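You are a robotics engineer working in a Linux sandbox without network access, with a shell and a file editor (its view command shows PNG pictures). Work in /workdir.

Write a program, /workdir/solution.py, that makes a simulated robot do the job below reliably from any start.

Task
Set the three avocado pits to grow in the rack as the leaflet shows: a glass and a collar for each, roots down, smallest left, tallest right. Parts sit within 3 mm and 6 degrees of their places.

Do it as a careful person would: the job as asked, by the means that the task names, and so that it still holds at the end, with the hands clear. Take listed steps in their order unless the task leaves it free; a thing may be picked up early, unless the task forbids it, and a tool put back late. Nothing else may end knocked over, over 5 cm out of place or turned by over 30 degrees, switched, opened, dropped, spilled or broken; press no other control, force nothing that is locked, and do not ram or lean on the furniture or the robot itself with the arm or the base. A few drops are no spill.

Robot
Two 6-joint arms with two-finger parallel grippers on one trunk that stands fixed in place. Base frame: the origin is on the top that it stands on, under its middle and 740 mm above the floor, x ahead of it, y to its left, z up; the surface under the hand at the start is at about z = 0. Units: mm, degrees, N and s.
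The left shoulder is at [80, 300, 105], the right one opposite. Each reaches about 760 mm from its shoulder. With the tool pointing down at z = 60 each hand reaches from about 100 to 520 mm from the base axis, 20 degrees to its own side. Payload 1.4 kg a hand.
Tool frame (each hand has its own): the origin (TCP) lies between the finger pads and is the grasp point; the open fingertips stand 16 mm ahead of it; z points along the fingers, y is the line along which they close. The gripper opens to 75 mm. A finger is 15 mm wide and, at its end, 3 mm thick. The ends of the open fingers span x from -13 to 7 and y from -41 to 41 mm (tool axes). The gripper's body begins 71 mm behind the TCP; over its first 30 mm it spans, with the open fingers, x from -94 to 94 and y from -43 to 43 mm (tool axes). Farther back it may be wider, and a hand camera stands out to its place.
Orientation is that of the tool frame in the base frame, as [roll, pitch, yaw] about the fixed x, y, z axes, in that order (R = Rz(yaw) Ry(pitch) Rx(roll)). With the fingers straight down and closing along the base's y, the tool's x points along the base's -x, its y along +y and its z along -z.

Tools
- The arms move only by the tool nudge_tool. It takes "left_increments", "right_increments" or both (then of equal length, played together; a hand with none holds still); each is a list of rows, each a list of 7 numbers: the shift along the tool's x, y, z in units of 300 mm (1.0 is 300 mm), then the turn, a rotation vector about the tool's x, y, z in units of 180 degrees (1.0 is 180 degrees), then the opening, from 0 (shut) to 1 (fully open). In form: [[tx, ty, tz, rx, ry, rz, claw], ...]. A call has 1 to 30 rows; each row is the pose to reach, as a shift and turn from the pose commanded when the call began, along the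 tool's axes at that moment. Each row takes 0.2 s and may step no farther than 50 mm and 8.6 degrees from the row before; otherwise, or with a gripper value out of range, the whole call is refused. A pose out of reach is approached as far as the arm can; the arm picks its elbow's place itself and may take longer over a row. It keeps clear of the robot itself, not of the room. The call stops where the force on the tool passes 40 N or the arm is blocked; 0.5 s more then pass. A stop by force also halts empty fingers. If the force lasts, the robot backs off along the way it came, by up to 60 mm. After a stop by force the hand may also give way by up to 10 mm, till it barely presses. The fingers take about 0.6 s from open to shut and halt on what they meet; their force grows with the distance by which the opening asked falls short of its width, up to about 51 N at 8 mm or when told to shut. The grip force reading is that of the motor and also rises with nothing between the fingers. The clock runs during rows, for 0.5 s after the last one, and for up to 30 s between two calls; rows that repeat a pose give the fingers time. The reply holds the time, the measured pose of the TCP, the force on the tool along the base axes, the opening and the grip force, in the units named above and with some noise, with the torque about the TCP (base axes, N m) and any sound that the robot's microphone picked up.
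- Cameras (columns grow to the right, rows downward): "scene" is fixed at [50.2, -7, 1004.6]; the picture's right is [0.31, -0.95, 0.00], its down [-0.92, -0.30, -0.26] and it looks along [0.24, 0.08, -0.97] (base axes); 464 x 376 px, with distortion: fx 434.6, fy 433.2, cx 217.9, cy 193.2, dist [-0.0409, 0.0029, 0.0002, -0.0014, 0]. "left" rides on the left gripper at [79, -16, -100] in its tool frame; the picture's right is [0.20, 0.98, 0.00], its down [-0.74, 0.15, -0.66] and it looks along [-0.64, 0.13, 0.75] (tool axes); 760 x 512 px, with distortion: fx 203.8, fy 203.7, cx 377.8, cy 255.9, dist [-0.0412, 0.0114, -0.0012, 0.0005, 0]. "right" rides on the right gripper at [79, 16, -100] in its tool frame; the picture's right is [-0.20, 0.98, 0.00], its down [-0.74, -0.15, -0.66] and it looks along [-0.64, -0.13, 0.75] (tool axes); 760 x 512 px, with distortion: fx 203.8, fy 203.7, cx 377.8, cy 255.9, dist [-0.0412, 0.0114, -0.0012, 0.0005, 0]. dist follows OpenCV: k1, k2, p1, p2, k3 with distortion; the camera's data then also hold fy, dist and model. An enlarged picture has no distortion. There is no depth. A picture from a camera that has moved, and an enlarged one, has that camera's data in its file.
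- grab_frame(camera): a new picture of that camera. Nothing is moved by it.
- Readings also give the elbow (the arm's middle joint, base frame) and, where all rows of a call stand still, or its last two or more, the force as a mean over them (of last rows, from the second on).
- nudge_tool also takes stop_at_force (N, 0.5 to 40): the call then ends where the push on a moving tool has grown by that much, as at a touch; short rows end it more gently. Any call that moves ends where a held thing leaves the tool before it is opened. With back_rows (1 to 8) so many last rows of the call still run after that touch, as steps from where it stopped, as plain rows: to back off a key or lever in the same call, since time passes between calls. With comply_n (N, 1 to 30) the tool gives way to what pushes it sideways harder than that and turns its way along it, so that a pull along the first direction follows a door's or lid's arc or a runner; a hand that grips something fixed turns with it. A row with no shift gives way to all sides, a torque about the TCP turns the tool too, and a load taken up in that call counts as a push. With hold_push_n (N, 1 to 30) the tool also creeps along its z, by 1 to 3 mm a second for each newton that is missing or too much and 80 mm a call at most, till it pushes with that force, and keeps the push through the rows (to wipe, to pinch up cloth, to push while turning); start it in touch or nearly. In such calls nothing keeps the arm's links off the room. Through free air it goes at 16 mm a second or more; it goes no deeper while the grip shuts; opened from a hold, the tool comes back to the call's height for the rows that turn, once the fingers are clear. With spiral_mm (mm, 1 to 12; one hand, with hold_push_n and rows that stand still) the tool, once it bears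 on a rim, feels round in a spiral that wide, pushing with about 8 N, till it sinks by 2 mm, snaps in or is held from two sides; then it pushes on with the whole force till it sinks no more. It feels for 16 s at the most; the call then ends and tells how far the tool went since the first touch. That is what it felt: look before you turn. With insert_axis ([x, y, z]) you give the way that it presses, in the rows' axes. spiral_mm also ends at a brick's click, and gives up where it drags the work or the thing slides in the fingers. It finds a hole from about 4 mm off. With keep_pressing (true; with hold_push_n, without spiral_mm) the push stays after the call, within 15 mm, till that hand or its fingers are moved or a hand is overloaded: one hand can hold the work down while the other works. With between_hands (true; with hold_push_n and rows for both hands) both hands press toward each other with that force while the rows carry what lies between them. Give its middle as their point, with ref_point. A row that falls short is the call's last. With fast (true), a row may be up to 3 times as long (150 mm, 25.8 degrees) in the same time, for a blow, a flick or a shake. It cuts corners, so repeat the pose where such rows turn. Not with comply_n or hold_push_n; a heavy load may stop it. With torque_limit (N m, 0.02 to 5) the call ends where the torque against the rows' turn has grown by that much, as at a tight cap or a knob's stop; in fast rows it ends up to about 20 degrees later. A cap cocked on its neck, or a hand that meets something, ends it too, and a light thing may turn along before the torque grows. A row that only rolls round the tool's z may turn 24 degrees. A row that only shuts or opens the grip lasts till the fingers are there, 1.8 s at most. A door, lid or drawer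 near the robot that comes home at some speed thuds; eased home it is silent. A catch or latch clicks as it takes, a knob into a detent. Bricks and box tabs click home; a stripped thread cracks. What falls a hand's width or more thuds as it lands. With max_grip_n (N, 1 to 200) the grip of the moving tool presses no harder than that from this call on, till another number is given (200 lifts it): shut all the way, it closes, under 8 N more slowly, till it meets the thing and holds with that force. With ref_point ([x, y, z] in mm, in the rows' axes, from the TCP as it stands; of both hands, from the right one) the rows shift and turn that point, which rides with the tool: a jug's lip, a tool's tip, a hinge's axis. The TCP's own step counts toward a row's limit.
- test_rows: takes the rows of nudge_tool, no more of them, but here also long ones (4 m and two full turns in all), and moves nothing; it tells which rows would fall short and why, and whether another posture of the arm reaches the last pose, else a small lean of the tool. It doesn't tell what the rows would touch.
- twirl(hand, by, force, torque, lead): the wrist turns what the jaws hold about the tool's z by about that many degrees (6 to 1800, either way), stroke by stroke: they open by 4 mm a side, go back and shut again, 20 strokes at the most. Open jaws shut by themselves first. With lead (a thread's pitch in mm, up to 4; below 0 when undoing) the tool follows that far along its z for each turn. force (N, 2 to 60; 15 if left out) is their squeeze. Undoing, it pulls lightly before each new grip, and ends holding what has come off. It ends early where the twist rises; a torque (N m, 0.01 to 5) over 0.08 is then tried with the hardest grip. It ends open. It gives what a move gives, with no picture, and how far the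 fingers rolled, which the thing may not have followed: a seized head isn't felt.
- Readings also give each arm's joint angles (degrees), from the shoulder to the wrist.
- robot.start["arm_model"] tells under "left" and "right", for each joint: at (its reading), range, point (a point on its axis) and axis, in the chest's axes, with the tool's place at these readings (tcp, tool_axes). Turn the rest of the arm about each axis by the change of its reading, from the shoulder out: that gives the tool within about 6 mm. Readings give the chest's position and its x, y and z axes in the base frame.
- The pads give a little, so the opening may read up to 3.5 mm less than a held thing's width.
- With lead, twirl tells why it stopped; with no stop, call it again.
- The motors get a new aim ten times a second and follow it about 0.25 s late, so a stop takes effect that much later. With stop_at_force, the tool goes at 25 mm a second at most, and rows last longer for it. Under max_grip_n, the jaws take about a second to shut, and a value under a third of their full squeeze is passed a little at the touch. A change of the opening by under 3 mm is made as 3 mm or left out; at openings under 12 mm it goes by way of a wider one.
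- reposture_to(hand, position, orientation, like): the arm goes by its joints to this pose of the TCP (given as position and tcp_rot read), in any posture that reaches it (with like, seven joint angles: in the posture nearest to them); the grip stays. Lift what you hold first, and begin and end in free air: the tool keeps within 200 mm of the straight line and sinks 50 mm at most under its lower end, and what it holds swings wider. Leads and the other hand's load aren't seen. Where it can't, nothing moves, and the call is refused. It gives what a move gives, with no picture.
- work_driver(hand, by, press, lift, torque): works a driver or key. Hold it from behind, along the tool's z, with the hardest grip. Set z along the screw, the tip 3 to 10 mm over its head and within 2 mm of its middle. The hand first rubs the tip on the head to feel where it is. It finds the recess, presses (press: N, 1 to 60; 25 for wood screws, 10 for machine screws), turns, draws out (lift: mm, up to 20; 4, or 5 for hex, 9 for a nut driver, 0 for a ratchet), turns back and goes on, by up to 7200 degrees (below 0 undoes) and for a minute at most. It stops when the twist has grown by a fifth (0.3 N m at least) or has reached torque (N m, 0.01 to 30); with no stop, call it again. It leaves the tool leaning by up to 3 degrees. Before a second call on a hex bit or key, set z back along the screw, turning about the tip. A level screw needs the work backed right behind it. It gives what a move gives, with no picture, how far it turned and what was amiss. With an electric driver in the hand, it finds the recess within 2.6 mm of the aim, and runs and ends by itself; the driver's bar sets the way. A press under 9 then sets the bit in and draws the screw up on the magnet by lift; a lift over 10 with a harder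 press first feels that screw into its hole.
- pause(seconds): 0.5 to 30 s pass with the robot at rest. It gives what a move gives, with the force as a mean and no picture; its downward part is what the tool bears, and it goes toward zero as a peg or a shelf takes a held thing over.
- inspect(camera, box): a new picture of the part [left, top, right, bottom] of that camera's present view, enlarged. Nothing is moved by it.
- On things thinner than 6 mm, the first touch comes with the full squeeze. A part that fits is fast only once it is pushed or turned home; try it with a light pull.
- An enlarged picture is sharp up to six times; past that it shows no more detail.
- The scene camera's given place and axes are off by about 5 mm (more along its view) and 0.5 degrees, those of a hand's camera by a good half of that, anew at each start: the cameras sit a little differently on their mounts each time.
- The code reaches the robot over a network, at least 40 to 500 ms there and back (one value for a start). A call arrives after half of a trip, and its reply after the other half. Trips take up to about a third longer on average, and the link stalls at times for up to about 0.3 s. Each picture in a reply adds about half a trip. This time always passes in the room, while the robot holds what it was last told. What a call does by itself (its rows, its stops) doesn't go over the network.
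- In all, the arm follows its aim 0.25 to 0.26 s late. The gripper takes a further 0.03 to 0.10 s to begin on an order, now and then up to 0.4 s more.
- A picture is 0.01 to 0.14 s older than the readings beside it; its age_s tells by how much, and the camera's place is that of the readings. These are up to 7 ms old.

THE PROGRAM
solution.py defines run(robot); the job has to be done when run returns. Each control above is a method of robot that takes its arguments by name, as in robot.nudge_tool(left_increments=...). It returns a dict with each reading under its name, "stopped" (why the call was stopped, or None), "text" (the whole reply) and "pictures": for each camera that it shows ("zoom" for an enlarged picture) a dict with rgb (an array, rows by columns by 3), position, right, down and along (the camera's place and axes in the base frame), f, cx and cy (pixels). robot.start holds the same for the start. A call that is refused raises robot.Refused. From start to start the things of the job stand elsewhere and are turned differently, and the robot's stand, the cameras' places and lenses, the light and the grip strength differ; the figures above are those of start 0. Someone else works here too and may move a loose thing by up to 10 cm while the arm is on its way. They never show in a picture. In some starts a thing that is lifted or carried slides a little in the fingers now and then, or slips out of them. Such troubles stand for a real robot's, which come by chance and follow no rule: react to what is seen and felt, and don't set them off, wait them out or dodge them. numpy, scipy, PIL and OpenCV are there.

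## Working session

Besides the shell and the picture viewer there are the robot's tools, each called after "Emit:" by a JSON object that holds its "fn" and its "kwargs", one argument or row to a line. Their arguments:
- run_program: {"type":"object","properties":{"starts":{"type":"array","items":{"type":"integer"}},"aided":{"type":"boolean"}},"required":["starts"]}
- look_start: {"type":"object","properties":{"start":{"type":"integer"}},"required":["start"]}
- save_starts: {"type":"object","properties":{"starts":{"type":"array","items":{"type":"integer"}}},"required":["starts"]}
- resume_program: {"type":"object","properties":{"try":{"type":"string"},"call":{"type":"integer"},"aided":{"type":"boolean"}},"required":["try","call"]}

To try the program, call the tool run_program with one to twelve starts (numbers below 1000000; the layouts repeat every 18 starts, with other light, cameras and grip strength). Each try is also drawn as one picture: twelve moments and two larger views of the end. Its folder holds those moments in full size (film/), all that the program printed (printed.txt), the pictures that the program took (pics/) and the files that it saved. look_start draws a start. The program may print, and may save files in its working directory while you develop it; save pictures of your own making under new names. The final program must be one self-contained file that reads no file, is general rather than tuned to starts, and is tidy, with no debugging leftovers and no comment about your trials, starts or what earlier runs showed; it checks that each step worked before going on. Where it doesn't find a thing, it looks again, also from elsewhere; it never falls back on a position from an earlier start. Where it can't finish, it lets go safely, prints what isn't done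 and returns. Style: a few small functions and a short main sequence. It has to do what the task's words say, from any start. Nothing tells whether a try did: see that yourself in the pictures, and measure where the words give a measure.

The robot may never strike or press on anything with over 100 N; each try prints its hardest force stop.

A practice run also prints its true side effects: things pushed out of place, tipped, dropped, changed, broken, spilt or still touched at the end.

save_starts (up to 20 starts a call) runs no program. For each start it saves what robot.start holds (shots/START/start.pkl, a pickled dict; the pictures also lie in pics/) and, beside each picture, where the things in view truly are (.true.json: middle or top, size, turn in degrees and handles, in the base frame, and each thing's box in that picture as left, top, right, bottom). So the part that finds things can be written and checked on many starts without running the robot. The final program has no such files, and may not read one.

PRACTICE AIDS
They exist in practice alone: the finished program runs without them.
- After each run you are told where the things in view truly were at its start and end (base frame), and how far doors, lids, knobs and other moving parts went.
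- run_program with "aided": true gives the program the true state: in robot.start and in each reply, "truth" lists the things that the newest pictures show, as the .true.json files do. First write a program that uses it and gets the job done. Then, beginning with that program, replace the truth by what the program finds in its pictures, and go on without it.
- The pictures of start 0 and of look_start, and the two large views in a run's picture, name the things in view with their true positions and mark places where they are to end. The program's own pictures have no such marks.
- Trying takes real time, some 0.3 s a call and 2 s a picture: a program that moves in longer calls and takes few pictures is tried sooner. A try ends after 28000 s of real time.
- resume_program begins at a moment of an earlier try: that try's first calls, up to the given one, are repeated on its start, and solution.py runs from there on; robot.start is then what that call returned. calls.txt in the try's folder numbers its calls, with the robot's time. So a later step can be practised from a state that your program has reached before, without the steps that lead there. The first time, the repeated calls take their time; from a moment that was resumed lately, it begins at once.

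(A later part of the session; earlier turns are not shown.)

```bash
cd /workdir && cat src/00_head.py src/10_pose.py src/20_shape.py src/30_arm.py
```

```text
"""Set three avocado pits to grow in the sprouting rack.

The outlines of known shapes are fitted to the pictures. One Kalman filter takes
these fits and keeps both the places of the things and the errors of the arms
and cameras. Grips and paths are planned on that estimate, and each part is
looked at before it is taken, while it is held and after it is let go.

Units are mm, degrees and N. A pose is a 4 x 4 matrix; most functions also take
a stack of them.
"""
from collections import namedtuple
from contextlib import suppress
from itertools import accumulate, islice, product

import cv2
import numpy as np
from scipy import ndimage
from scipy.spatial.transform import Rotation

X, Y, Z = 0, 1, 2


class Setback(Exception):
    """A step did not work out; the job may go on after a new look."""


class Blocked(Setback):
    """There is no free way for a move, and nothing has moved."""


# ------------------------------------------------------------------------ poses

def shift(position):
    position = np.asarray(position, float)
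    pose = np.tile(np.eye(4), position.shape[:-1] + (1, 1))
    pose[..., :3, 3] = position
    return pose


def slide(axis, distance):
    return shift(np.multiply.outer(distance, np.eye(3)[axis]))


def turn(axis, degrees):
    angle = np.radians(degrees)
    pose = np.tile(np.eye(4), np.shape(angle) + (1, 1))
    i, j = (axis + 1) % 3, (axis + 2) % 3
    pose[..., i, i] = pose[..., j, j] = np.cos(angle)
    pose[..., j, i], pose[..., i, j] = np.sin(angle), -np.sin(angle)
    return pose


def inverse(pose):
    result = np.array(pose)
    result[..., :3, :3] = np.swapaxes(pose[..., :3, :3], -1, -2)
    result[..., :3, 3:] = -result[..., :3, :3] @ pose[..., :3, 3:]
    return result


def moved(pose, points):
    """Points (n x 3) given in the pose's frame, in the frame around it."""
    rotation = np.swapaxes(pose[..., :3, :3], -1, -2)
    return np.asarray(points, float) @ rotation + pose[..., None, :3, 3]


def from_twist(twist):
    """The pose for a shift and a rotation vector."""
    pose = shift(twist[..., :3])
    pose[..., :3, :3] = Rotation.from_rotvec(twist[..., 3:], degrees=True).as_matrix()
    return pose


def twist_between(start, end):
    """Shift and rotation vector from one pose to another, in the first one's axes."""
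    step = inverse(start) @ end
    rotation = Rotation.from_matrix(step[..., :3, :3]).as_rotvec(degrees=True)
    return np.concatenate([step[..., :3, 3], rotation], -1)


def length(vectors):
    return np.sqrt(np.einsum("...i,...i", vectors, vectors))


def unit(vectors):
    return vectors / (length(vectors)[..., None] + 1e-9)


def tilt(pose):
    return np.degrees(np.arccos(np.clip(pose[..., Z, Z], -1, 1)))


# ----------------------------------------------------------------------- shapes

# A colour is (red - green, green - blue) over the brightness, how far a pixel of
# it may stray from that, and the least step that its outline shows.
WOOD = (0.115, 0.11, 0.145, 0.02)
CLAY = (0.19, 0.078, 0.165, 0.02)
SEED = (0.15, 0.115, 0.15, 0.015)
ROOT = (0.035, 0.075, 0.07, 0.015)
STEM = (0.06, 0.14, 0.11, 0.02)
PRINT = (0.07, 0.07, 0.1, 0.02)
GLASS = (-0.05, 0.03, 9.0, 0.003)

# Short pieces of edge: where they are, how they run, the normals of the two
# faces that meet there, the colour inside, and whether the edge also shows
# where it is no outline.
Edges = namedtuple("Edges", "points tangents normals colours creases")
# distance: signed distance function. balls: spheres (x, y, z, r) that fill it.
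# rests: the poses in which it can stand or lie on the table.
Shape = namedtuple("Shape", "distance edges balls colour rests")


def joined(parts):
    return Edges(*(np.concatenate(column) for column in zip(*parts)))


def edge_pieces(points, tangents, first, second, colour, crease=False):
    points, tangents, first, second = np.broadcast_arrays(points, tangents, first, second)
    count = len(points)
    return Edges(points, tangents, np.stack([first, second], 1),
                 np.tile(colour, (count, 1)), np.full(count, crease))


def straight_edge(start, end, first, second):
    run = np.subtract(end, start, dtype=float)
    points = np.linspace(start, end, int(length(run) / 5) + 2)[1:-1]
    return edge_pieces(points, unit(run), first, second, WOOD)


def around(radius, height, offset=0.0):
    angles = np.radians(np.arange(0, 360, 7.5) + offset)
    return np.c_[radius * np.cos(angles), radius * np.sin(angles), np.full(48, height)]


def round_edge(corner, first, second, colour, crease=False, centre=(0, 0, 0)):
    """A circle; the corner and the two normals are given as (radial, axial)."""
    edges = edge_pieces(around(*corner) + centre, around(1, 0, 90), around(*first),
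                        around(*second), colour, crease)
    return Edges(*(column[::int(6 / corner[0]) + 1] for column in edges))


def turned_edges(profile, colour, creases=(), pitch=2.5):
    """Edges of a body of revolution, from its (radius, height) line going up."""
    profile = np.array(profile, float)
    runs = np.diff(profile, axis=0)
    normals = unit(runs)[:, ::-1] * (1, -1)
    parts = [round_edge(profile[i], normals[i - 1], normals[i], colour, i in creases)
             for i in range(1, len(runs))]
    for start, run, normal in zip(profile, runs, normals):
        count = int(length(run) / pitch) + 1
        for part in (np.arange(count) + 0.5) / count:
            parts.append(edge_pieces(
                around(*(start + part * run), 3.75), around(*unit(run), 3.75),
                around(*normal), around(*normal, 7.5), colour))
    return joined(parts)


def turned_distance(profile):
    """Signed distance to a body of revolution, tabulated near its section."""
    low, high, fine = np.array([-40, -100]), np.array([40, 110]), 4
    section = np.vstack([profile, np.array(profile)[::-1] * (-1, 1)])
    mask = np.zeros((fine * (high - low) + 1)[::-1], np.uint8)
    cv2.fillPoly(mask, [np.rint((section - low) * fine).astype(np.int32)], 1)
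    table = (ndimage.distance_transform_edt(1 - mask)
             - ndimage.distance_transform_edt(mask)) / fine

    def distance(points):
        place = np.stack([length(points[..., :2]), points[..., Z]], -1)
        near = np.clip(place, low, high)
        cell = np.rint((near - low) * fine).astype(int)
        return table[cell[..., 1], cell[..., 0]] + length(place - near)
    return distance


def box_distance(points, centre, half):
    beyond = np.abs(points - centre) - half
    return length(np.maximum(beyond, 0)) + np.minimum(beyond.max(-1), 0)


def ball_distance(points, centres, radii):
    squares = (length(points)[..., None] ** 2 + length(centres)[..., None, :] ** 2
               - 2 * points @ np.swapaxes(centres, -1, -2))
    return (np.sqrt(np.abs(squares)) - radii).min(-1)


def ball_row(start, end, radius, count):
    return np.c_[np.linspace(start, end, count), np.full(count, radius)]


def ball_ring(radius, height, size):
    return np.c_[around(radius - size, height)[::6], np.full(8, size)]


def lying(height):
    return slide(Z, height) @ turn(Z, np.arange(0, 360, 15)) @ turn(Y, 90)


HOLE_PITCH, HOLE_RADIUS, RACK_FLOOR, RACK_TOP = 78, 20.6, 20, 82


def rack_distance(points):
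    folded = np.concatenate([np.abs(points[..., :2]), points[..., 2:]], -1)
    off_hole = np.minimum(folded[..., X], np.abs(folded[..., X] - HOLE_PITCH))
    top = np.maximum(box_distance(folded, (0, 0, 77), (130, 32, 5)),
                     HOLE_RADIUS - np.hypot(off_hole, folded[..., Y]))
    base = box_distance(folded, (0, 0, 11), (130, 45, 9))
    post = box_distance(folded, (123, 0, 46), (7, 32, 26))
    return np.minimum(top, np.minimum(base, post))


def rack_shape():
    """The origin is under the middle; the labelled front looks along -y."""
    parts = []
    for (width, z, up), side in product(
            [(31.9, 81.8, 1), (31.9, 72.3, -1), (44.8, 19.5, 1), (44.8, 2.5, -1)], (-1, 1)):
        x, y = 129.75 * side, width * side
        parts.append(straight_edge((-x, y, z), (x, y, z), (0, 0, up), (0, side, 0)))
        parts.append(straight_edge((x, -y, z), (x, y, z), (0, 0, up), (side, 0, 0)))
    for end, side in product((-1, 1), repeat=2):
        x, y = 129.75 * end, 31.8 * side
        parts.append(straight_edge((x, y, 20), (x, y, 82), (end, 0, 0), (0, side, 0)))
    for x, (z, up) in product((-HOLE_PITCH, 0, HOLE_PITCH), [(82, 1), (72.3, -1)]):
        parts.append(round_edge((HOLE_RADIUS, z), (0, up), (-1, 0), WOOD, up > 0, (x, 0, 0)))
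    return Shape(rack_distance, joined(parts), None, WOOD, turn(Z, np.arange(0, 180, 6)))


def glass_shape():
    """The origin is in the middle of the foot."""
    profile = [(0, 0), (18.8, 0), (20, 1.2), (20, 90), (0, 90)]
    edges = [turned_edges(profile, GLASS), turned_edges([(0, 5.7), (17.2, 5.7), (17.2, 80)], GLASS)]
    balls = [ball_row((0, 0, 20), (0, 0, 70), 20, 4), ball_ring(20, 4, 4), ball_ring(20, 86, 4)]
    return Shape(turned_distance(profile), joined(edges), np.vstack(balls), GLASS,
                 [np.eye(4), *lying(20)])


def collar_shape():
    """The origin is in the middle of the foot."""
    profile = [(6.5, 4), (6.5, 0), (15.3, 0), (16.3, 10), (26, 10), (27, 11), (27, 23), (26, 24),
               (24, 24), (6.5, 8), (6.5, 4)]
    balls = [ball_ring(27.5, 17, 8), ball_ring(17, 8, 8)]
    return Shape(turned_distance(profile), turned_edges(profile, CLAY, creases=[8]),
                 np.vstack(balls), CLAY, [np.eye(4), slide(Z, 24) @ turn(Y, 180)])


def pit_shape(root_end, stem_end, leafy=False):
    """The origin is in the middle of the seed, whose stem points along z."""
    seed = [(2.3, -21.7), (6, -20.8), (12.3, -17.3), (16.8, -11), (18.4, -4), (17.3, 4.3),
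            (14, 12), (8.8, 18.5), (2, 22)]
    root = [(0, root_end), (1.3, root_end), seed[0]]
    stem = [seed[-1], (1.7, stem_end), (0, stem_end)]
    crown = [(11, stem_end + 14), (12, stem_end + 28), (0, stem_end + 28)]
    edges = [turned_edges(seed, SEED), turned_edges(root, ROOT, pitch=4)]
    balls = [[(0, 0, -3, 18), (0, 0, 8, 14)], ball_row((0, 0, root_end + 2), (0, 0, -28), 2, 6)]
    if stem_end > 30:
        edges.append(turned_edges(stem[:2] if leafy else stem, STEM))
        balls.append(ball_row((0, 0, 28), (0, 0, stem_end - 2), 2, 5))
    if leafy:
        balls.append([(0, 0, stem_end + 18, 13)])
    profile = root + seed + (stem[:2] + crown if leafy else stem)
    return Shape(turned_distance(profile), joined(edges), np.vstack(balls), SEED, lying(17.7))


def leaflet_shape():
    """A slanted board on a prop; the origin is in the middle of its lower edge."""
    slant = turn(X, -30)

    def distance(points):
        return box_distance(moved(inverse(slant), points), (0, 200, 153), (210, 200, 153))
    middles = zip([-150, -50, 50, 150] * 2, [197, 187, 184, 180, 44, 36, 56, 66])
    drawings = []
    for (x, z), angle in product(middles, np.radians(np.arange(0, 360, 15))):
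        outward = np.array([np.cos(angle), 0, np.sin(angle)])
        point, normal = moved(slant, [outward * (44, 0, 17) + (x, 0, z), outward])
        drawings.append(edge_pieces([point], normal, normal, normal, PRINT))
    return Shape(distance, joined(drawings), None, PRINT, turn(Z, np.arange(-130, -50, 3)))


# ------------------------------------------------------------------ the estimate

class Estimate:
    """A Kalman filter on small errors, to which arms and things add blocks."""

    def __init__(self):
        self.errors, self.covariance = np.zeros(0), np.zeros((0, 0))

    def add(self, spread):
        block = np.arange(len(spread)) + len(self.errors)
        self.errors = np.pad(self.errors, (0, len(spread)))
        self.covariance = np.pad(self.covariance, (0, len(spread)))
        self.reset(block, spread)
        return block

    def reset(self, block, spread, kept=0.0):
        """Forget these errors, or all but the kept share of them."""
        self.errors[block] *= kept
        self.covariance[block] *= kept
        self.covariance[:, block] *= kept
        self.loosen(block, np.sqrt(1 - kept ** 2) * np.array(spread))

    def loosen(self, block, spread):
        self.covariance[block, block] += np.square(spread)

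    def jacobian(self, pose_function, block):
        """How the pose that the function gives depends on these errors."""
        here, probes = pose_function(), []
        for index in block:
            self.errors[index] += 0.01
            probes.append(pose_function())
            self.errors[index] -= 0.01
        result = np.zeros((6, len(self.errors)))
        result[:, block] = twist_between(here, np.array(probes)).T / 0.01
        return result

    def spread_of(self, jacobian):
        return jacobian @ self.covariance @ jacobian.T

    def surprise(self, jacobian, offset, noise):
        return offset @ np.linalg.solve(self.spread_of(jacobian) + noise, offset)

    def update(self, pose_function, block, measured, noise):
        """Take in a measurement of the pose that the function gives."""
        before = self.errors
        for _ in range(2):
            jacobian = self.jacobian(pose_function, block)
            offset = twist_between(pose_function(), measured) + jacobian @ (self.errors - before)
            linked = jacobian @ self.covariance
            gain = np.linalg.solve(self.spread_of(jacobian) + noise, linked).T
            self.errors = before + gain @ offset
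        self.covariance -= gain @ linked
        self.covariance = (self.covariance + self.covariance.T) / 2


def spread(distance, angle):
    return np.repeat([distance, angle], 3).astype(float)


def level_spread(distance, angle):
    """The spread of a pose that is free only along the table."""
    return np.array([distance, distance, 0, 0, 0, angle], float)


class Thing:
    """Something rigid that stands in the room, or rides on an arm or a thing."""

    def __init__(self, estimate, name, shape=None):
        self.estimate, self.name, self.shape = estimate, name, shape
        self.block = estimate.add(spread(0, 0))
        self.local = self.carrier = self.last_seen = None
        self.freedom = spread(0, 0)

    @property
    def known(self):
        return self.local is not None and getattr(self.carrier, "known", True)

    def put(self, pose, freedom, carrier=None):
        """Start afresh from this pose; freedom is how far off it may be."""
        self.local = inverse(carrier.pose()) @ pose if carrier else pose
        self.carrier, self.freedom = carrier, freedom
        self.estimate.reset(self.block, freedom)

    def forget(self):
        self.last_seen = self.pose()[:3, 3] * (1, 1, 0)
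        self.local = self.carrier = None

    def pose(self):
        origin = shift(self.local[:3, 3])
        error = from_twist(self.estimate.errors[self.block])
        local = origin @ error @ inverse(origin) @ self.local
        return self.carrier.pose() @ local if self.carrier else local

    def blocks(self):
        return np.r_[self.block, self.carrier.blocks()] if self.carrier else self.block

    def distance(self, points):
        return self.shape.distance(moved(inverse(self.pose()), points))


# --------------------------------------------------------------------- the arms

JOINT_LOW = np.array([-100, -88, 30, -88, 8, -118])
JOINT_HIGH = np.array([120, 118, 172, 88, 172, 118])
UPPER_ARM, FOREARM, WRIST = 264, (-60, 0, 245), 74
WRIST_TO_TOOL = np.array([44, 0, 166.3])
FULL_GAP = 75


def link_poses(side, joints):
    """Poses of the six links of an ideal arm on its base; the last is the tool."""
    q = np.moveaxis(joints, -1, 0)
    return list(accumulate([
        turn(Z, -side * q[0]),
        slide(X, 20) @ turn(Y, q[1]),
        slide(Z, UPPER_ARM) @ turn(Y, q[2]),
        shift(FOREARM) @ turn(Y, q[3]),
        slide(Z, WRIST) @ turn(X, side * (90 - q[4])),
        turn(Z, -side * q[5]) @ shift(WRIST_TO_TOOL)], np.matmul))


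def joints_for(side, tool):
    """Joint angles of an ideal arm for a tool pose on its base; nan out of reach."""
    x, y, z = np.moveaxis(moved(tool, [-WRIST_TO_TOOL])[..., 0, :], -1, 0)
    swing = np.arctan2(y, x)
    axes = turn(Z, -np.degrees(swing)) @ tool
    pitch = np.arctan2(axes[..., X, Z], axes[..., Z, Z]) % (2 * np.pi)
    yaw = np.arcsin(np.clip(axes[..., Y, Z], -1, 1))
    roll = np.arctan2(axes[..., Y, X], axes[..., Y, Y])
    out, up = np.hypot(x, y) - 20 - WRIST * np.sin(pitch), z - WRIST * np.cos(pitch)
    forearm = length(np.array(FOREARM))
    cosine = (out ** 2 + up ** 2 - UPPER_ARM ** 2 - forearm ** 2) / (2 * UPPER_ARM * forearm)
    bend = np.arccos(np.where(np.abs(cosine) < 1, cosine, np.nan))
    shoulder = np.arctan2(out, up) - np.arctan2(forearm * np.sin(bend),
                                                UPPER_ARM + forearm * np.cos(bend))
    elbow = bend - np.arctan2(FOREARM[X], FOREARM[Z])
    return np.degrees(np.stack([-side * swing, shoulder, elbow, pitch - shoulder - elbow,
                                np.pi / 2 + side * yaw, -side * roll], -1))


def gravity_torques(joints):
    """Roughly what the arm's own weight asks of each joint, in N m."""
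    q = np.radians(np.moveaxis(joints, -1, 0))
    pitch = q[1] + q[2] + q[3]
    wrist = (1 + 0.5 * np.sin(q[4])) * np.sin(pitch) - 0.2 * np.cos(pitch)
    elbow = wrist + 5 * np.sin(q[1] + q[2] - 0.24)
    return np.stack([0 * wrist, elbow + 8 * np.sin(q[1]), elbow, wrist,
                     -0.5 * np.cos(pitch) * np.cos(q[4]), 0 * wrist], -1)


def joint_margin(joints):
    """Degrees to a joint limit, or till the wrist is over the shoulder; negative beyond."""
    margin = np.minimum(joints - JOINT_LOW, JOINT_HIGH - joints).min(-1)
    wrist_ahead = link_poses(0, joints)[4][..., X, 3]
    return np.nan_to_num(np.minimum(margin, (wrist_ahead - 50) / 3), nan=-99)


def hand_balls(side, gap):
    """Spheres that fill the fingers, the gripper and its camera, in the tool frame."""
    sections = [(14.5, -6, 1.6, 3), (9, -9, 2.2, 3), (2, -14, 3.2, 3), (-7, -20, 4.5, 3),
                (-18, -30, 6.5, 3), (-32, -50, 8.5, 4), (-52, -96, 11, 5)]
    balls = [ball_row((7.5 - size, sign * (gap / 2 + size), z),
                      (back + size, sign * (gap / 2 + size), z), size, count)
             for (z, back, size, count), sign in product(sections, (-1, 1))]
    balls += [ball_row((x, -34, -68), (x, 34, -68), 12, 4) for x in (-4, -44, -84)]
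    balls += [ball_row((-44, 0, -100), (-44, 0, -168), 31, 3),
              ball_row((0, -3 * side, -117), (54, -12 * side, -109), 6, 5),
              [(-82, 0, -92, 19), (81, -16 * side, -103, 19)]]
    return np.vstack(balls)


LINK_BALLS = [
    ball_row((0, 0, -60), (10, 0, 0), 48, 2),
    ball_row((0, 0, 70), (0, 0, 210), 38, 4),
    np.vstack([[(-15, 0, 5, 58)], ball_row((-60, 0, 60), (-60, 0, 245), 34, 6)]),
    ball_row((-62, 0, 15), (-62, 0, 72), 36, 2),
    np.zeros((0, 4))]


class Arm:
    """One arm: its readings, and the errors found in them."""

    PLAY = spread(0.45, 0.15)

    def __init__(self, estimate, name, start):
        self.estimate, self.name = estimate, name
        self.side = 1 if name == "left" else -1
        self.foot = shift(np.add(start["chest position"], (60, 300 * self.side, 0)))
        self.foot_errors = estimate.add(spread(3, 0.6))
        self.offsets = estimate.add([1, 1, 1, 2, 1.5, 2])
        self.sag = estimate.add([0, 0.08, 0.1, 0.5, 0.5, 0])
        self.gains = estimate.add([0.003] * 6)
        self.play = estimate.add(self.PLAY)
        self.held, self.gap = None, FULL_GAP
        self.joints = np.zeros(6)
        self.read(start)
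        self.camera = Camera(estimate, name, start, self)

    def read(self, reply):
        reading = shift(reply[self.name + "_position"])
        angles = reply[self.name + "_tcp_rot"]
        reading[:3, :3] = Rotation.from_euler("xyz", angles, degrees=True).as_matrix()
        joints = joints_for(self.side, inverse(self.foot) @ reading)
        kept = np.exp(-length(joints - self.joints) / 40)
        self.estimate.reset(self.play, self.PLAY, kept)
        if self.held:
            self.estimate.loosen(self.held.block, np.sqrt(1 - kept) * spread(0.5, 1.5))
        self.reading, self.joints = reading, joints
        self.felt_gap = reply[self.name + "_finger_gap"]
        self.force = np.array(reply[self.name + "_contact_force"])

    def reading_at(self, joints):
        return self.foot @ link_poses(self.side, joints)[-1]

    def joint_errors(self, joints):
        errors = self.estimate.errors
        return (errors[self.offsets] + errors[self.sag] * gravity_torques(joints)
                + errors[self.gains] * joints)

    def true_foot(self):
        return self.foot @ from_twist(self.estimate.errors[self.foot_errors])

    def links(self, joints):
        """Where the links truly are at these joint readings."""
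        foot = self.true_foot()
        poses = [foot @ link for link in link_poses(self.side, joints + self.joint_errors(joints))]
        poses[-1] = poses[-1] @ from_twist(self.estimate.errors[self.play])
        return poses

    def solve(self, tool):
        """The joint readings at which the tool truly has this pose."""
        play = from_twist(self.estimate.errors[self.play])
        ideal = joints_for(self.side, inverse(self.true_foot()) @ tool @ inverse(play))
        return ideal - self.joint_errors(ideal - self.joint_errors(ideal))

    def pose(self):
        return self.links(self.joints)[-1]

    def blocks(self):
        return np.r_[self.foot_errors, self.offsets, self.sag, self.gains, self.play]

    def balls(self, joints, gap):
        """Centres and radii of the spheres that fill the arm in the room."""
        groups = LINK_BALLS + [hand_balls(self.side, gap)]
        centres = [moved(link, group[:, :3]) for link, group in zip(self.links(joints), groups)]
        return np.concatenate(centres, -2), np.vstack(groups)[:, 3]
```

```bash
cd /workdir && cat src/40_pic.py src/50_cell.py
```

```text
# --------------------------------------------------------------------- pictures

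def given_pose(data):
    pose = shift(data["position"])
    axes = np.array([data["right"], data["down"], data["along"]]).T
    pose[:3, :3] = Rotation.from_matrix(axes).as_matrix()
    return pose


def grey_balance(rgb):
    """Channel gains that make the commonest bright colour, the table's, grey."""
    pixels = cv2.blur(rgb.astype(np.float32), (5, 5))[::4, ::4].reshape(-1, 3) + 1
    pixels = pixels[(pixels.min(1) >= np.median(pixels.min(1))) & (pixels.max(1) < 250)]
    return 1 / np.median(pixels / pixels.mean(1, keepdims=True), axis=0)


def chroma(rgb):
    return -np.diff(rgb, axis=-1) / (rgb.sum(-1, keepdims=True) + 20)


class Picture:
    """A picture in balanced colours, with the lens of the camera that took it."""

    def __init__(self, data, camera):
        self.camera, self.pose = camera, camera.pose()
        self.rgb = (data["rgb"] * camera.balance).astype(np.float32)
        self.grain = np.median(np.abs(np.diff(self.rgb[::3, ::2], axis=1))) * 0.8 + 0.3
        self.size = np.array(self.rgb.shape[1::-1])
        self.focal = np.array([data["f"], data.get("fy", data["f"])])
        self.centre = np.array([data["cx"], data["cy"]])
        self.distortion = data.get("dist", np.zeros(5))
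        self.arm_balls = []

    def project(self, points):
        """Pixels of points that are given in the camera's frame."""
        slopes = np.clip(points[..., :2] / np.maximum(points[..., 2:], 1e-3), -4, 4)
        x, y = np.moveaxis(slopes, -1, 0)
        k1, k2, p1, p2, k3 = self.distortion
        r2 = x * x + y * y
        radial = 1 + r2 * (k1 + r2 * (k2 + r2 * k3))
        bent = [x * radial + 2 * p1 * x * y + p2 * (r2 + 2 * x * x),
                y * radial + 2 * p2 * x * y + p1 * (r2 + 2 * y * y)]
        return np.stack(bent, -1) * self.focal + self.centre

    def contains(self, pixels, border=3):
        return ((pixels >= border) & (pixels < self.size - border)).all(-1)

    def sample(self, pixels):
        grid = pixels.astype(np.float32)
        return cv2.remap(self.rgb, grid, None, cv2.INTER_LINEAR, borderMode=cv2.BORDER_REPLICATE)


class Camera(Thing):
    """A camera that sits a little off its given place, in the room or on an arm."""

    def __init__(self, estimate, name, start, arm=None):
        super().__init__(estimate, name)
        data = start["pictures"][name]
        self.put(given_pose(data), spread(2.5, 0.3) if arm else spread(8, 0.5), arm)
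        self.balance = grey_balance(data["rgb"])
        self.view = Picture(data, self)


def ray_hits(distance, starts, directions, lengths):
    """Which of these rays enter the shape that has this distance function."""
    travelled, hit = np.full(len(starts), 1.5), np.zeros(len(starts), bool)
    for _ in range(22):
        free = distance(starts + directions * np.minimum(travelled, lengths)[:, None])
        hit |= free < -0.7
        travelled += np.maximum(free, 0) + 1.5
    return hit


def visible_edges(shape, seen_pose, picture, hidden):
    """The edges of a shape that show at this pose in the camera's frame."""
    edges = shape.edges
    to_eye = inverse(seen_pose)[:3, 3] - edges.points
    facing = np.einsum("nki,ni->nk", edges.normals, to_eye) > 0
    outline = facing[:, 0] != facing[:, 1]
    chosen = np.flatnonzero(outline | (edges.creases & facing[:, 0]))
    seen = moved(seen_pose, edges.points[chosen])
    rays = to_eye[chosen]
    covered, backed = hidden(seen)
    if shape.colour == GLASS:
        backed = np.zeros(len(seen), bool)
    else:
        inner = ray_hits(shape.distance, edges.points[chosen], -unit(rays), 300) | ~outline[chosen]
        covered |= ray_hits(shape.distance, edges.points[chosen], unit(rays), length(rays))
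        covered |= inner & ~edges.creases[chosen]
        backed |= inner
    keep = np.flatnonzero(picture.contains(picture.project(seen)) & ~covered)
    spots = np.rint(unit(seen[keep]) * length(seen_pose[:3, 3]) / 2)
    keep = keep[np.unique(spots, axis=0, return_index=True)[1]]
    return Edges(*(column[chosen[keep]] for column in edges[:4]), backed[keep])


def edge_lines(picture, edges, seen_pose):
    """Pixels of the edges, their outward normals, and their motion with the pose."""
    def pixels_at(points, pose=seen_pose):
        return picture.project(moved(pose, points))
    pixels = pixels_at(edges.points)
    normals = unit(pixels_at(edges.points + 0.1 * edges.tangents) - pixels)[:, ::-1] * (1, -1)
    outward = pixels_at(edges.points + 0.1 * edges.normals.sum(1)) - pixels
    normals *= np.where((outward * normals).sum(1) < 0, -1, 1)[:, None]
    probes = pixels_at(edges.points, seen_pose @ from_twist(0.01 * np.eye(6)))
    return pixels, normals, ((probes - pixels) * normals).sum(-1).T / 0.01


def passes(ratio):
    """A soft test of whether a ratio is over one."""
    return 1 - 1 / (1 + np.maximum(ratio, 0) ** 4)


def edge_evidence(picture, edges, pixels, normals, reach):
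    """Offsets along each normal, and how much each looks like that edge."""
    pitch = max(0.5, reach / 60)
    offsets = np.arange(-reach - 3, reach + 3.1, pitch)
    lines = pixels[:, None] + normals[:, None] * offsets[:, None]
    along = normals[:, None, ::-1] * (1, -1)
    rgb = np.mean([picture.sample(lines + along * k) for k in range(-3, 4)], 0)
    rgb = ndimage.gaussian_filter1d(rgb, 0.6 / pitch, 1, mode="nearest")
    slope = length(np.gradient(rgb, pitch, axis=1))
    span = max(1, round(2.5 / pitch))
    steepest = ndimage.maximum_filter1d(slope, 2 * span + 1, 1)
    sharp = passes(steepest / (picture.grain + 0.012 * rgb.mean(-1)))
    peak = (slope / (steepest + 1e-9)) ** 4
    peak /= ndimage.convolve1d(peak, np.ones(2 * span + 1), 1) + 1e-9
    strangeness = length(chroma(rgb) - edges.colours[:, None, :2])
    strangeness = ndimage.uniform_filter1d(strangeness, span, 1)
    inside, outside = np.roll(strangeness, span, 1), np.roll(strangeness, -span, 1)
    tolerance, least_step = edges.colours[:, 2:3], edges.colours[:, 3:4]
    stepped = np.where(edges.creases[:, None], 0.7, passes((outside - inside) / least_step))
    evidence = peak * sharp * stepped * (inside < tolerance)
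    return offsets[span:-span], evidence[:, span:-span]


def match_edges(evidence, offsets, expected, width):
    """For each edge, the offset near the expected one and the trust in it."""
    window = np.exp(-0.5 * ((offsets[:, None] - offsets) / width) ** 2)
    cells = np.rint(np.interp(expected, offsets, np.arange(len(offsets)))).astype(int)
    rows = np.arange(len(evidence))
    total = (evidence @ window)[rows, cells] * (np.abs(expected) < offsets[-1]) + 1e-9
    moment = (evidence * offsets @ window)[rows, cells]
    return np.clip(moment / total, offsets[0], offsets[-1]), total / (total + 0.3)


def best_step(evidence, offsets, jacobian, stiffness, offset):
    """The change of pose that meets the most edges, sought from many starts."""
    reach = offsets[-1]
    scatter = np.linalg.inv(stiffness + jacobian.T @ jacobian * 25 / len(jacobian) / reach ** 2)
    steps = TRIALS @ np.linalg.cholesky(scatter).T
    for width in np.maximum(np.geomspace(reach / 5, reach / 16, 8), 1.2):
        found, trust = match_edges(evidence, offsets, steps @ jacobian.T, width)
        weighted = jacobian.T * trust[:, None] / width ** 2
        pull = weighted @ found[..., None] - stiffness @ offset[:, None]
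        steps = np.linalg.solve(weighted @ jacobian + stiffness, pull)[..., 0]
    strain = np.einsum("ki,ij,kj->k", steps + offset, stiffness, steps + offset)
    return steps[np.argmax(trust.sum(1) - strain / 2)]


# offset: twist from the expected pose. noise: its covariance. share: how much of
# the outline that should show was found. count: how many pieces that outline has.
Fit = namedtuple("Fit", "offset noise share count")
NO_FIT = Fit(np.zeros(6), np.eye(6), 0.0, 0)
TRIALS = np.random.default_rng(0).normal(size=(48, 6)) * np.linspace(0, 1.5, 48)[:, None]


def fit_outline(picture, shape, seen_pose, prior, hidden):
    """Pull a shape onto the edges in the picture, from coarse to fine."""
    stiffness, offset = np.linalg.inv(prior), np.zeros(6)
    for scale in (3, 1.8, 0.6, 0):
        pose = seen_pose @ from_twist(offset)
        edges = visible_edges(shape, pose, picture, hidden)
        if len(edges.points) < 25:
            return NO_FIT
        pixels, normals, jacobian = edge_lines(picture, edges, pose)
        doubt = np.sqrt(np.einsum("ni,ij,nj->n", jacobian, prior, jacobian))
        reach = 4 + scale * min(np.percentile(doubt, 80), 50)
        offsets, evidence = edge_evidence(picture, edges, pixels, normals, reach)
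        step = best_step(evidence, offsets, jacobian, stiffness, offset)
        offset = twist_between(seen_pose, pose @ from_twist(step))
    per_mm = length(jacobian[:, :3])
    trust = match_edges(evidence, offsets, jacobian @ step, max(1.2, 0.4 * np.median(per_mm)))[1]
    # Neighbouring pieces err together, so that more of them tell little more.
    variances = (0.3 ** 2 + (0.2 * per_mm) ** 2) * (4 + len(trust) / 25)
    weighted = jacobian.T * trust / variances
    noise = np.linalg.inv(weighted @ jacobian + 1e-4 * np.eye(6))
    if_thicker = noise @ weighted @ (0.3 + 0.2 * per_mm)
    share = np.average(trust > 0.45, weights=np.where(edges.creases, 0.3, 1))
    return Fit(offset, noise + np.outer(if_thicker, if_thicker), share, len(trust))


# --------------------------------------------------------------------- the cell

# grips: tool poses in the part's frame, the best first. width, force: the gap and
# the squeeze when it is held. seat: the height of its place in the rack. depth: how
# far it goes in from where it enters. drop: how far over its place it is let go.
Kind = namedtuple("Kind", "name shape grips width force seat depth drop")


def grips_at(height, leans, contact=(0, 0, 0)):
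    """Tool poses that bring a point between the pads to this height on a part's axis."""
    return list(slide(Z, height) @ turn(Y, 180 - np.array(leans)) @ inverse(shift(contact)))


def pit_kind(name, root_end, stem_end, leafy=False):
    grips = (grips_at(-1.5, [75, 82, 67, 90, 60, -90, -75, 105, -105, -120], (1.5, 0, 8))
             + grips_at(-1.5, [-55, -50, -45], (-4, 0, 8)))
    shape = pit_shape(root_end, stem_end, leafy)
    return Kind(name, shape, grips, 36, 15, 132.7, -8 - root_end, 2.5)


def kinds_in_order():
    """The kind of part for each step of the leaflet."""
    grips = grips_at(85, [30, 40, 20, 10, 0]) + grips_at(81, [50, 60, 70, 78], (0, 0, 4))
    glass = Kind("glass", glass_shape(), grips, 40, 30, RACK_FLOOR, RACK_TOP - RACK_FLOOR, 0)
    grips = grips_at(18, [16, 24, 8, 0, 32, 40], (-2, 0, 4))
    collar = Kind("collar", collar_shape(), grips, 54, 30, 101, 9, 0)
    return [glass] * 3 + [collar] * 3 + [
        pit_kind("split pit", -47.5, 22.3), pit_kind("budding pit", -63.5, 44.3),
        pit_kind("leafy pit", -82.5, 68, leafy=True)]


class Part(Thing):
    def __init__(self, estimate, kind):
        super().__init__(estimate, kind.name, kind.shape)
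        self.kind = kind


BEARINGS = around(1, 0)[::3]


class Cell:
    """The robot, and all that is known about the things around it.

    placed: the part for each step that is done. heading: the way along the rack from left
    to right. extent: for each bearing, how far out the job's things have been seen.
    """

    def __init__(self, robot):
        self.robot, self.estimate = robot, Estimate()
        self.random = np.random.default_rng(0)
        self.arms = [Arm(self.estimate, name, robot.start) for name in ("left", "right")]
        self.scene = Camera(self.estimate, "scene", robot.start)
        self.rack = Thing(self.estimate, "rack", rack_shape())
        self.leaflet = Thing(self.estimate, "leaflet", leaflet_shape())
        self.parts = [Part(self.estimate, kind) for kind in kinds_in_order()]
        self.placed, self.heading, self.setbacks = {}, None, 0
        self.extent = np.full(len(BEARINGS), -1000.0)

    def other(self, arm):
        return self.arms[arm is self.arms[0]]

    def things(self, but=None):
        return [thing for thing in [self.rack, self.leaflet] + self.parts
                if thing.known and thing is not but]

    def lost(self):
        return [thing for thing in [self.rack] + self.parts if not thing.known]

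    def lose(self, thing):
        thing.forget()
        self.placed = {step: part for step, part in self.placed.items() if part is not thing}

    def open_steps(self):
        return [step for step in range(len(self.parts)) if step not in self.placed]

    def place(self, step):
        """Where the part of this step belongs."""
        return self.rack.pose() @ shift((HOLE_PITCH * (step % 3 - 1), 0, self.parts[step].kind.seat))


# ----------------------------------------------------------------- keeping clear

CLUTTER_HEIGHT, BARE_AROUND, OPEN_AROUND = 50, 45, 180
PARKED = np.array([0, -20, 58, 66, 90, 0])


def trunk_distance(points):
    return length(points[..., :2]) - np.where(points[..., Z] < 130, 55, 30)


def unknown_distance(cell, points):
    """Distance to what may be around the job's area: low clutter, and walls farther off."""
    out = points @ BEARINGS.T
    clutter = np.maximum(points[..., Z] - CLUTTER_HEIGHT, BARE_AROUND + (cell.extent - out).min(-1))
    spanned = np.max([cell.extent] + [BEARINGS @ arm.foot[:3, 3] for arm in cell.arms], 0)
    ahead_and_aside = [0, 4, 12]
    return np.minimum(clutter, OPEN_AROUND + (spanned - out)[..., ahead_and_aside].min(-1))


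def room_around(cell, points, but=None):
    """Free distance around each point; a thing that hasn't been found may stand anywhere."""
    covered = 130 if cell.lost() else 0
    return np.min([points[..., Z] - covered, trunk_distance(points), unknown_distance(cell, points)]
                  + [thing.distance(points) for thing in cell.things(but)], 0)


def clearances(cell, arm, joints, gap, part=None):
    """Room around each sphere of the arm and its load, at these joint readings.

    With a part given, it is the room for handling that part with the other arm parked.
    """
    centres, radii = arm.balls(joints, gap)
    upper, hand = len(np.vstack(LINK_BALLS[:2])), len(np.vstack(LINK_BALLS))
    if arm.held and not part:
        pose = arm.links(joints)[-1] @ inverse(arm.pose()) @ arm.held.pose()
        centres = np.concatenate([centres, moved(pose, arm.held.shape.balls[:, :3])], -2)
        radii = np.r_[radii, arm.held.shape.balls[:, 3]]
    other = cell.other(arm)
    apart = ball_distance(centres, *other.balls(PARKED if part else other.joints, FULL_GAP))
    room = np.minimum(room_around(cell, centres, part or arm.held), apart - (40 if part else 15))
    own = ball_distance(centres[..., hand:, :], centres[..., :upper, :], radii[:upper])
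    room[..., hand:] = np.minimum(room[..., hand:], own)
    return (room - radii)[..., len(LINK_BALLS[0]):]


def subdivided(corners, count):
    return np.vstack([corners[0]] + [np.linspace(start, end, count + 1)[1:]
                                     for start, end in zip(corners, corners[1:])])


def is_clear(cell, arm, corners, distance):
    """Whether a path keeps this distance, or gains it where its ends have less."""
    joints = subdivided(corners, 12)
    if joint_margin(joints).min() < min(2, joint_margin(joints[0])):
        return False
    room = clearances(cell, arm, joints, arm.felt_gap)
    way = np.r_[0, np.cumsum(length(np.diff(joints, axis=0)))][:, None]
    wanted = np.minimum(room[0] + way / 2, room[-1] + (way[-1] - way) / 2) - 3
    return np.all(room >= np.minimum(wanted, distance))


def route(cell, arm, goal):
    """Corners of a free path to these joint readings: straight, or bent at random."""
    straight = arm.joints + np.outer([0, 0.15, 0.85, 1], goal - arm.joints)
    for distance, size in product((25, 12), np.linspace(0, 40, 300)):
        bends = size * (cell.random.normal(size=6) + 0.4 * cell.random.normal(size=(2, 6)))
        corners = straight + np.pad(bends * (0.5, 1, 1, 1, 0.7, 0.5), ((1, 1), (0, 0)))
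        if is_clear(cell, arm, corners, distance):
            return corners
    raise Blocked(f"no free path for the {arm.name} arm")


# ----------------------------------------------------------------------- moving

def send(cell, arm, readings, **options):
    """Move through these tool readings in one call; tells why it stopped early."""
    twists = twist_between(arm.reading, np.array(readings)) / spread(300, 180)
    rows = np.c_[twists, np.full(len(twists), arm.gap / FULL_GAP)].tolist()
    try:
        reply = cell.robot.nudge_tool(**{arm.name + "_increments": rows}, **options)
    except cell.robot.Refused as refusal:
        raise Setback(f"a move was refused: {refusal}") from refusal
    arm.read(reply)
    return reply["stopped"]


def follow(cell, arm, corners, pace):
    """Move along a path in joint space at about this many mm a row."""
    joints = subdivided(corners, 200)
    readings = arm.reading_at(joints)
    steps = twist_between(readings[:-1], readings[1:])
    rows = np.r_[0, np.cumsum(np.maximum(length(steps[:, :3]) / pace, length(steps[:, 3:]) / 6))]
    marks = np.linspace(0, rows[-1], int(rows[-1]) + 2)[1:]
    chosen = np.r_[np.searchsorted(rows, marks), -1]
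    for part in np.array_split(chosen, len(chosen) // 30 + 1):
        stopped = send(cell, arm, readings[part])
        if stopped or length(twist_between(arm.reading, readings[part[-1]])) > 25:
            raise Setback(f"the {arm.name} arm fell short: {stopped}")


def glide(cell, arm, tool, pace=15):
    """Move the tool straight to this pose."""
    start = arm.pose()
    line = start @ from_twist(np.outer(np.linspace(0, 1, 6), twist_between(start, tool)))
    joints = arm.solve(line[1:])
    if joint_margin(joints).min() < -1:
        raise Setback(f"a pose is out of the {arm.name} arm's reach")
    follow(cell, arm, np.vstack([arm.joints, joints]), pace)


def settle(cell, arm, tool, tolerance, point=(0, 0, 0)):
    """Glide until a point that rides on the tool is this near to where it belongs.

    Each move ends a little at random, so a small tolerance takes many.
    """
    for attempt in range(25):
        if length((moved(arm.pose(), [point]) - moved(tool, [point])) / tolerance)[0] < 1:
            return
        way = twist_between(arm.pose(), tool) * (0.7 if attempt else 1)
        glide(cell, arm, arm.pose() @ from_twist(way))


def travel(cell, arm, joints):
    follow(cell, arm, route(cell, arm, joints), 30)


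def park(cell, arm):
    if length(arm.joints - PARKED) > 5:
        travel(cell, arm, PARKED)


def set_fingers(cell, arm, gap, **options):
    arm.gap = gap
    send(cell, arm, [arm.reading] * 5, **options)
```

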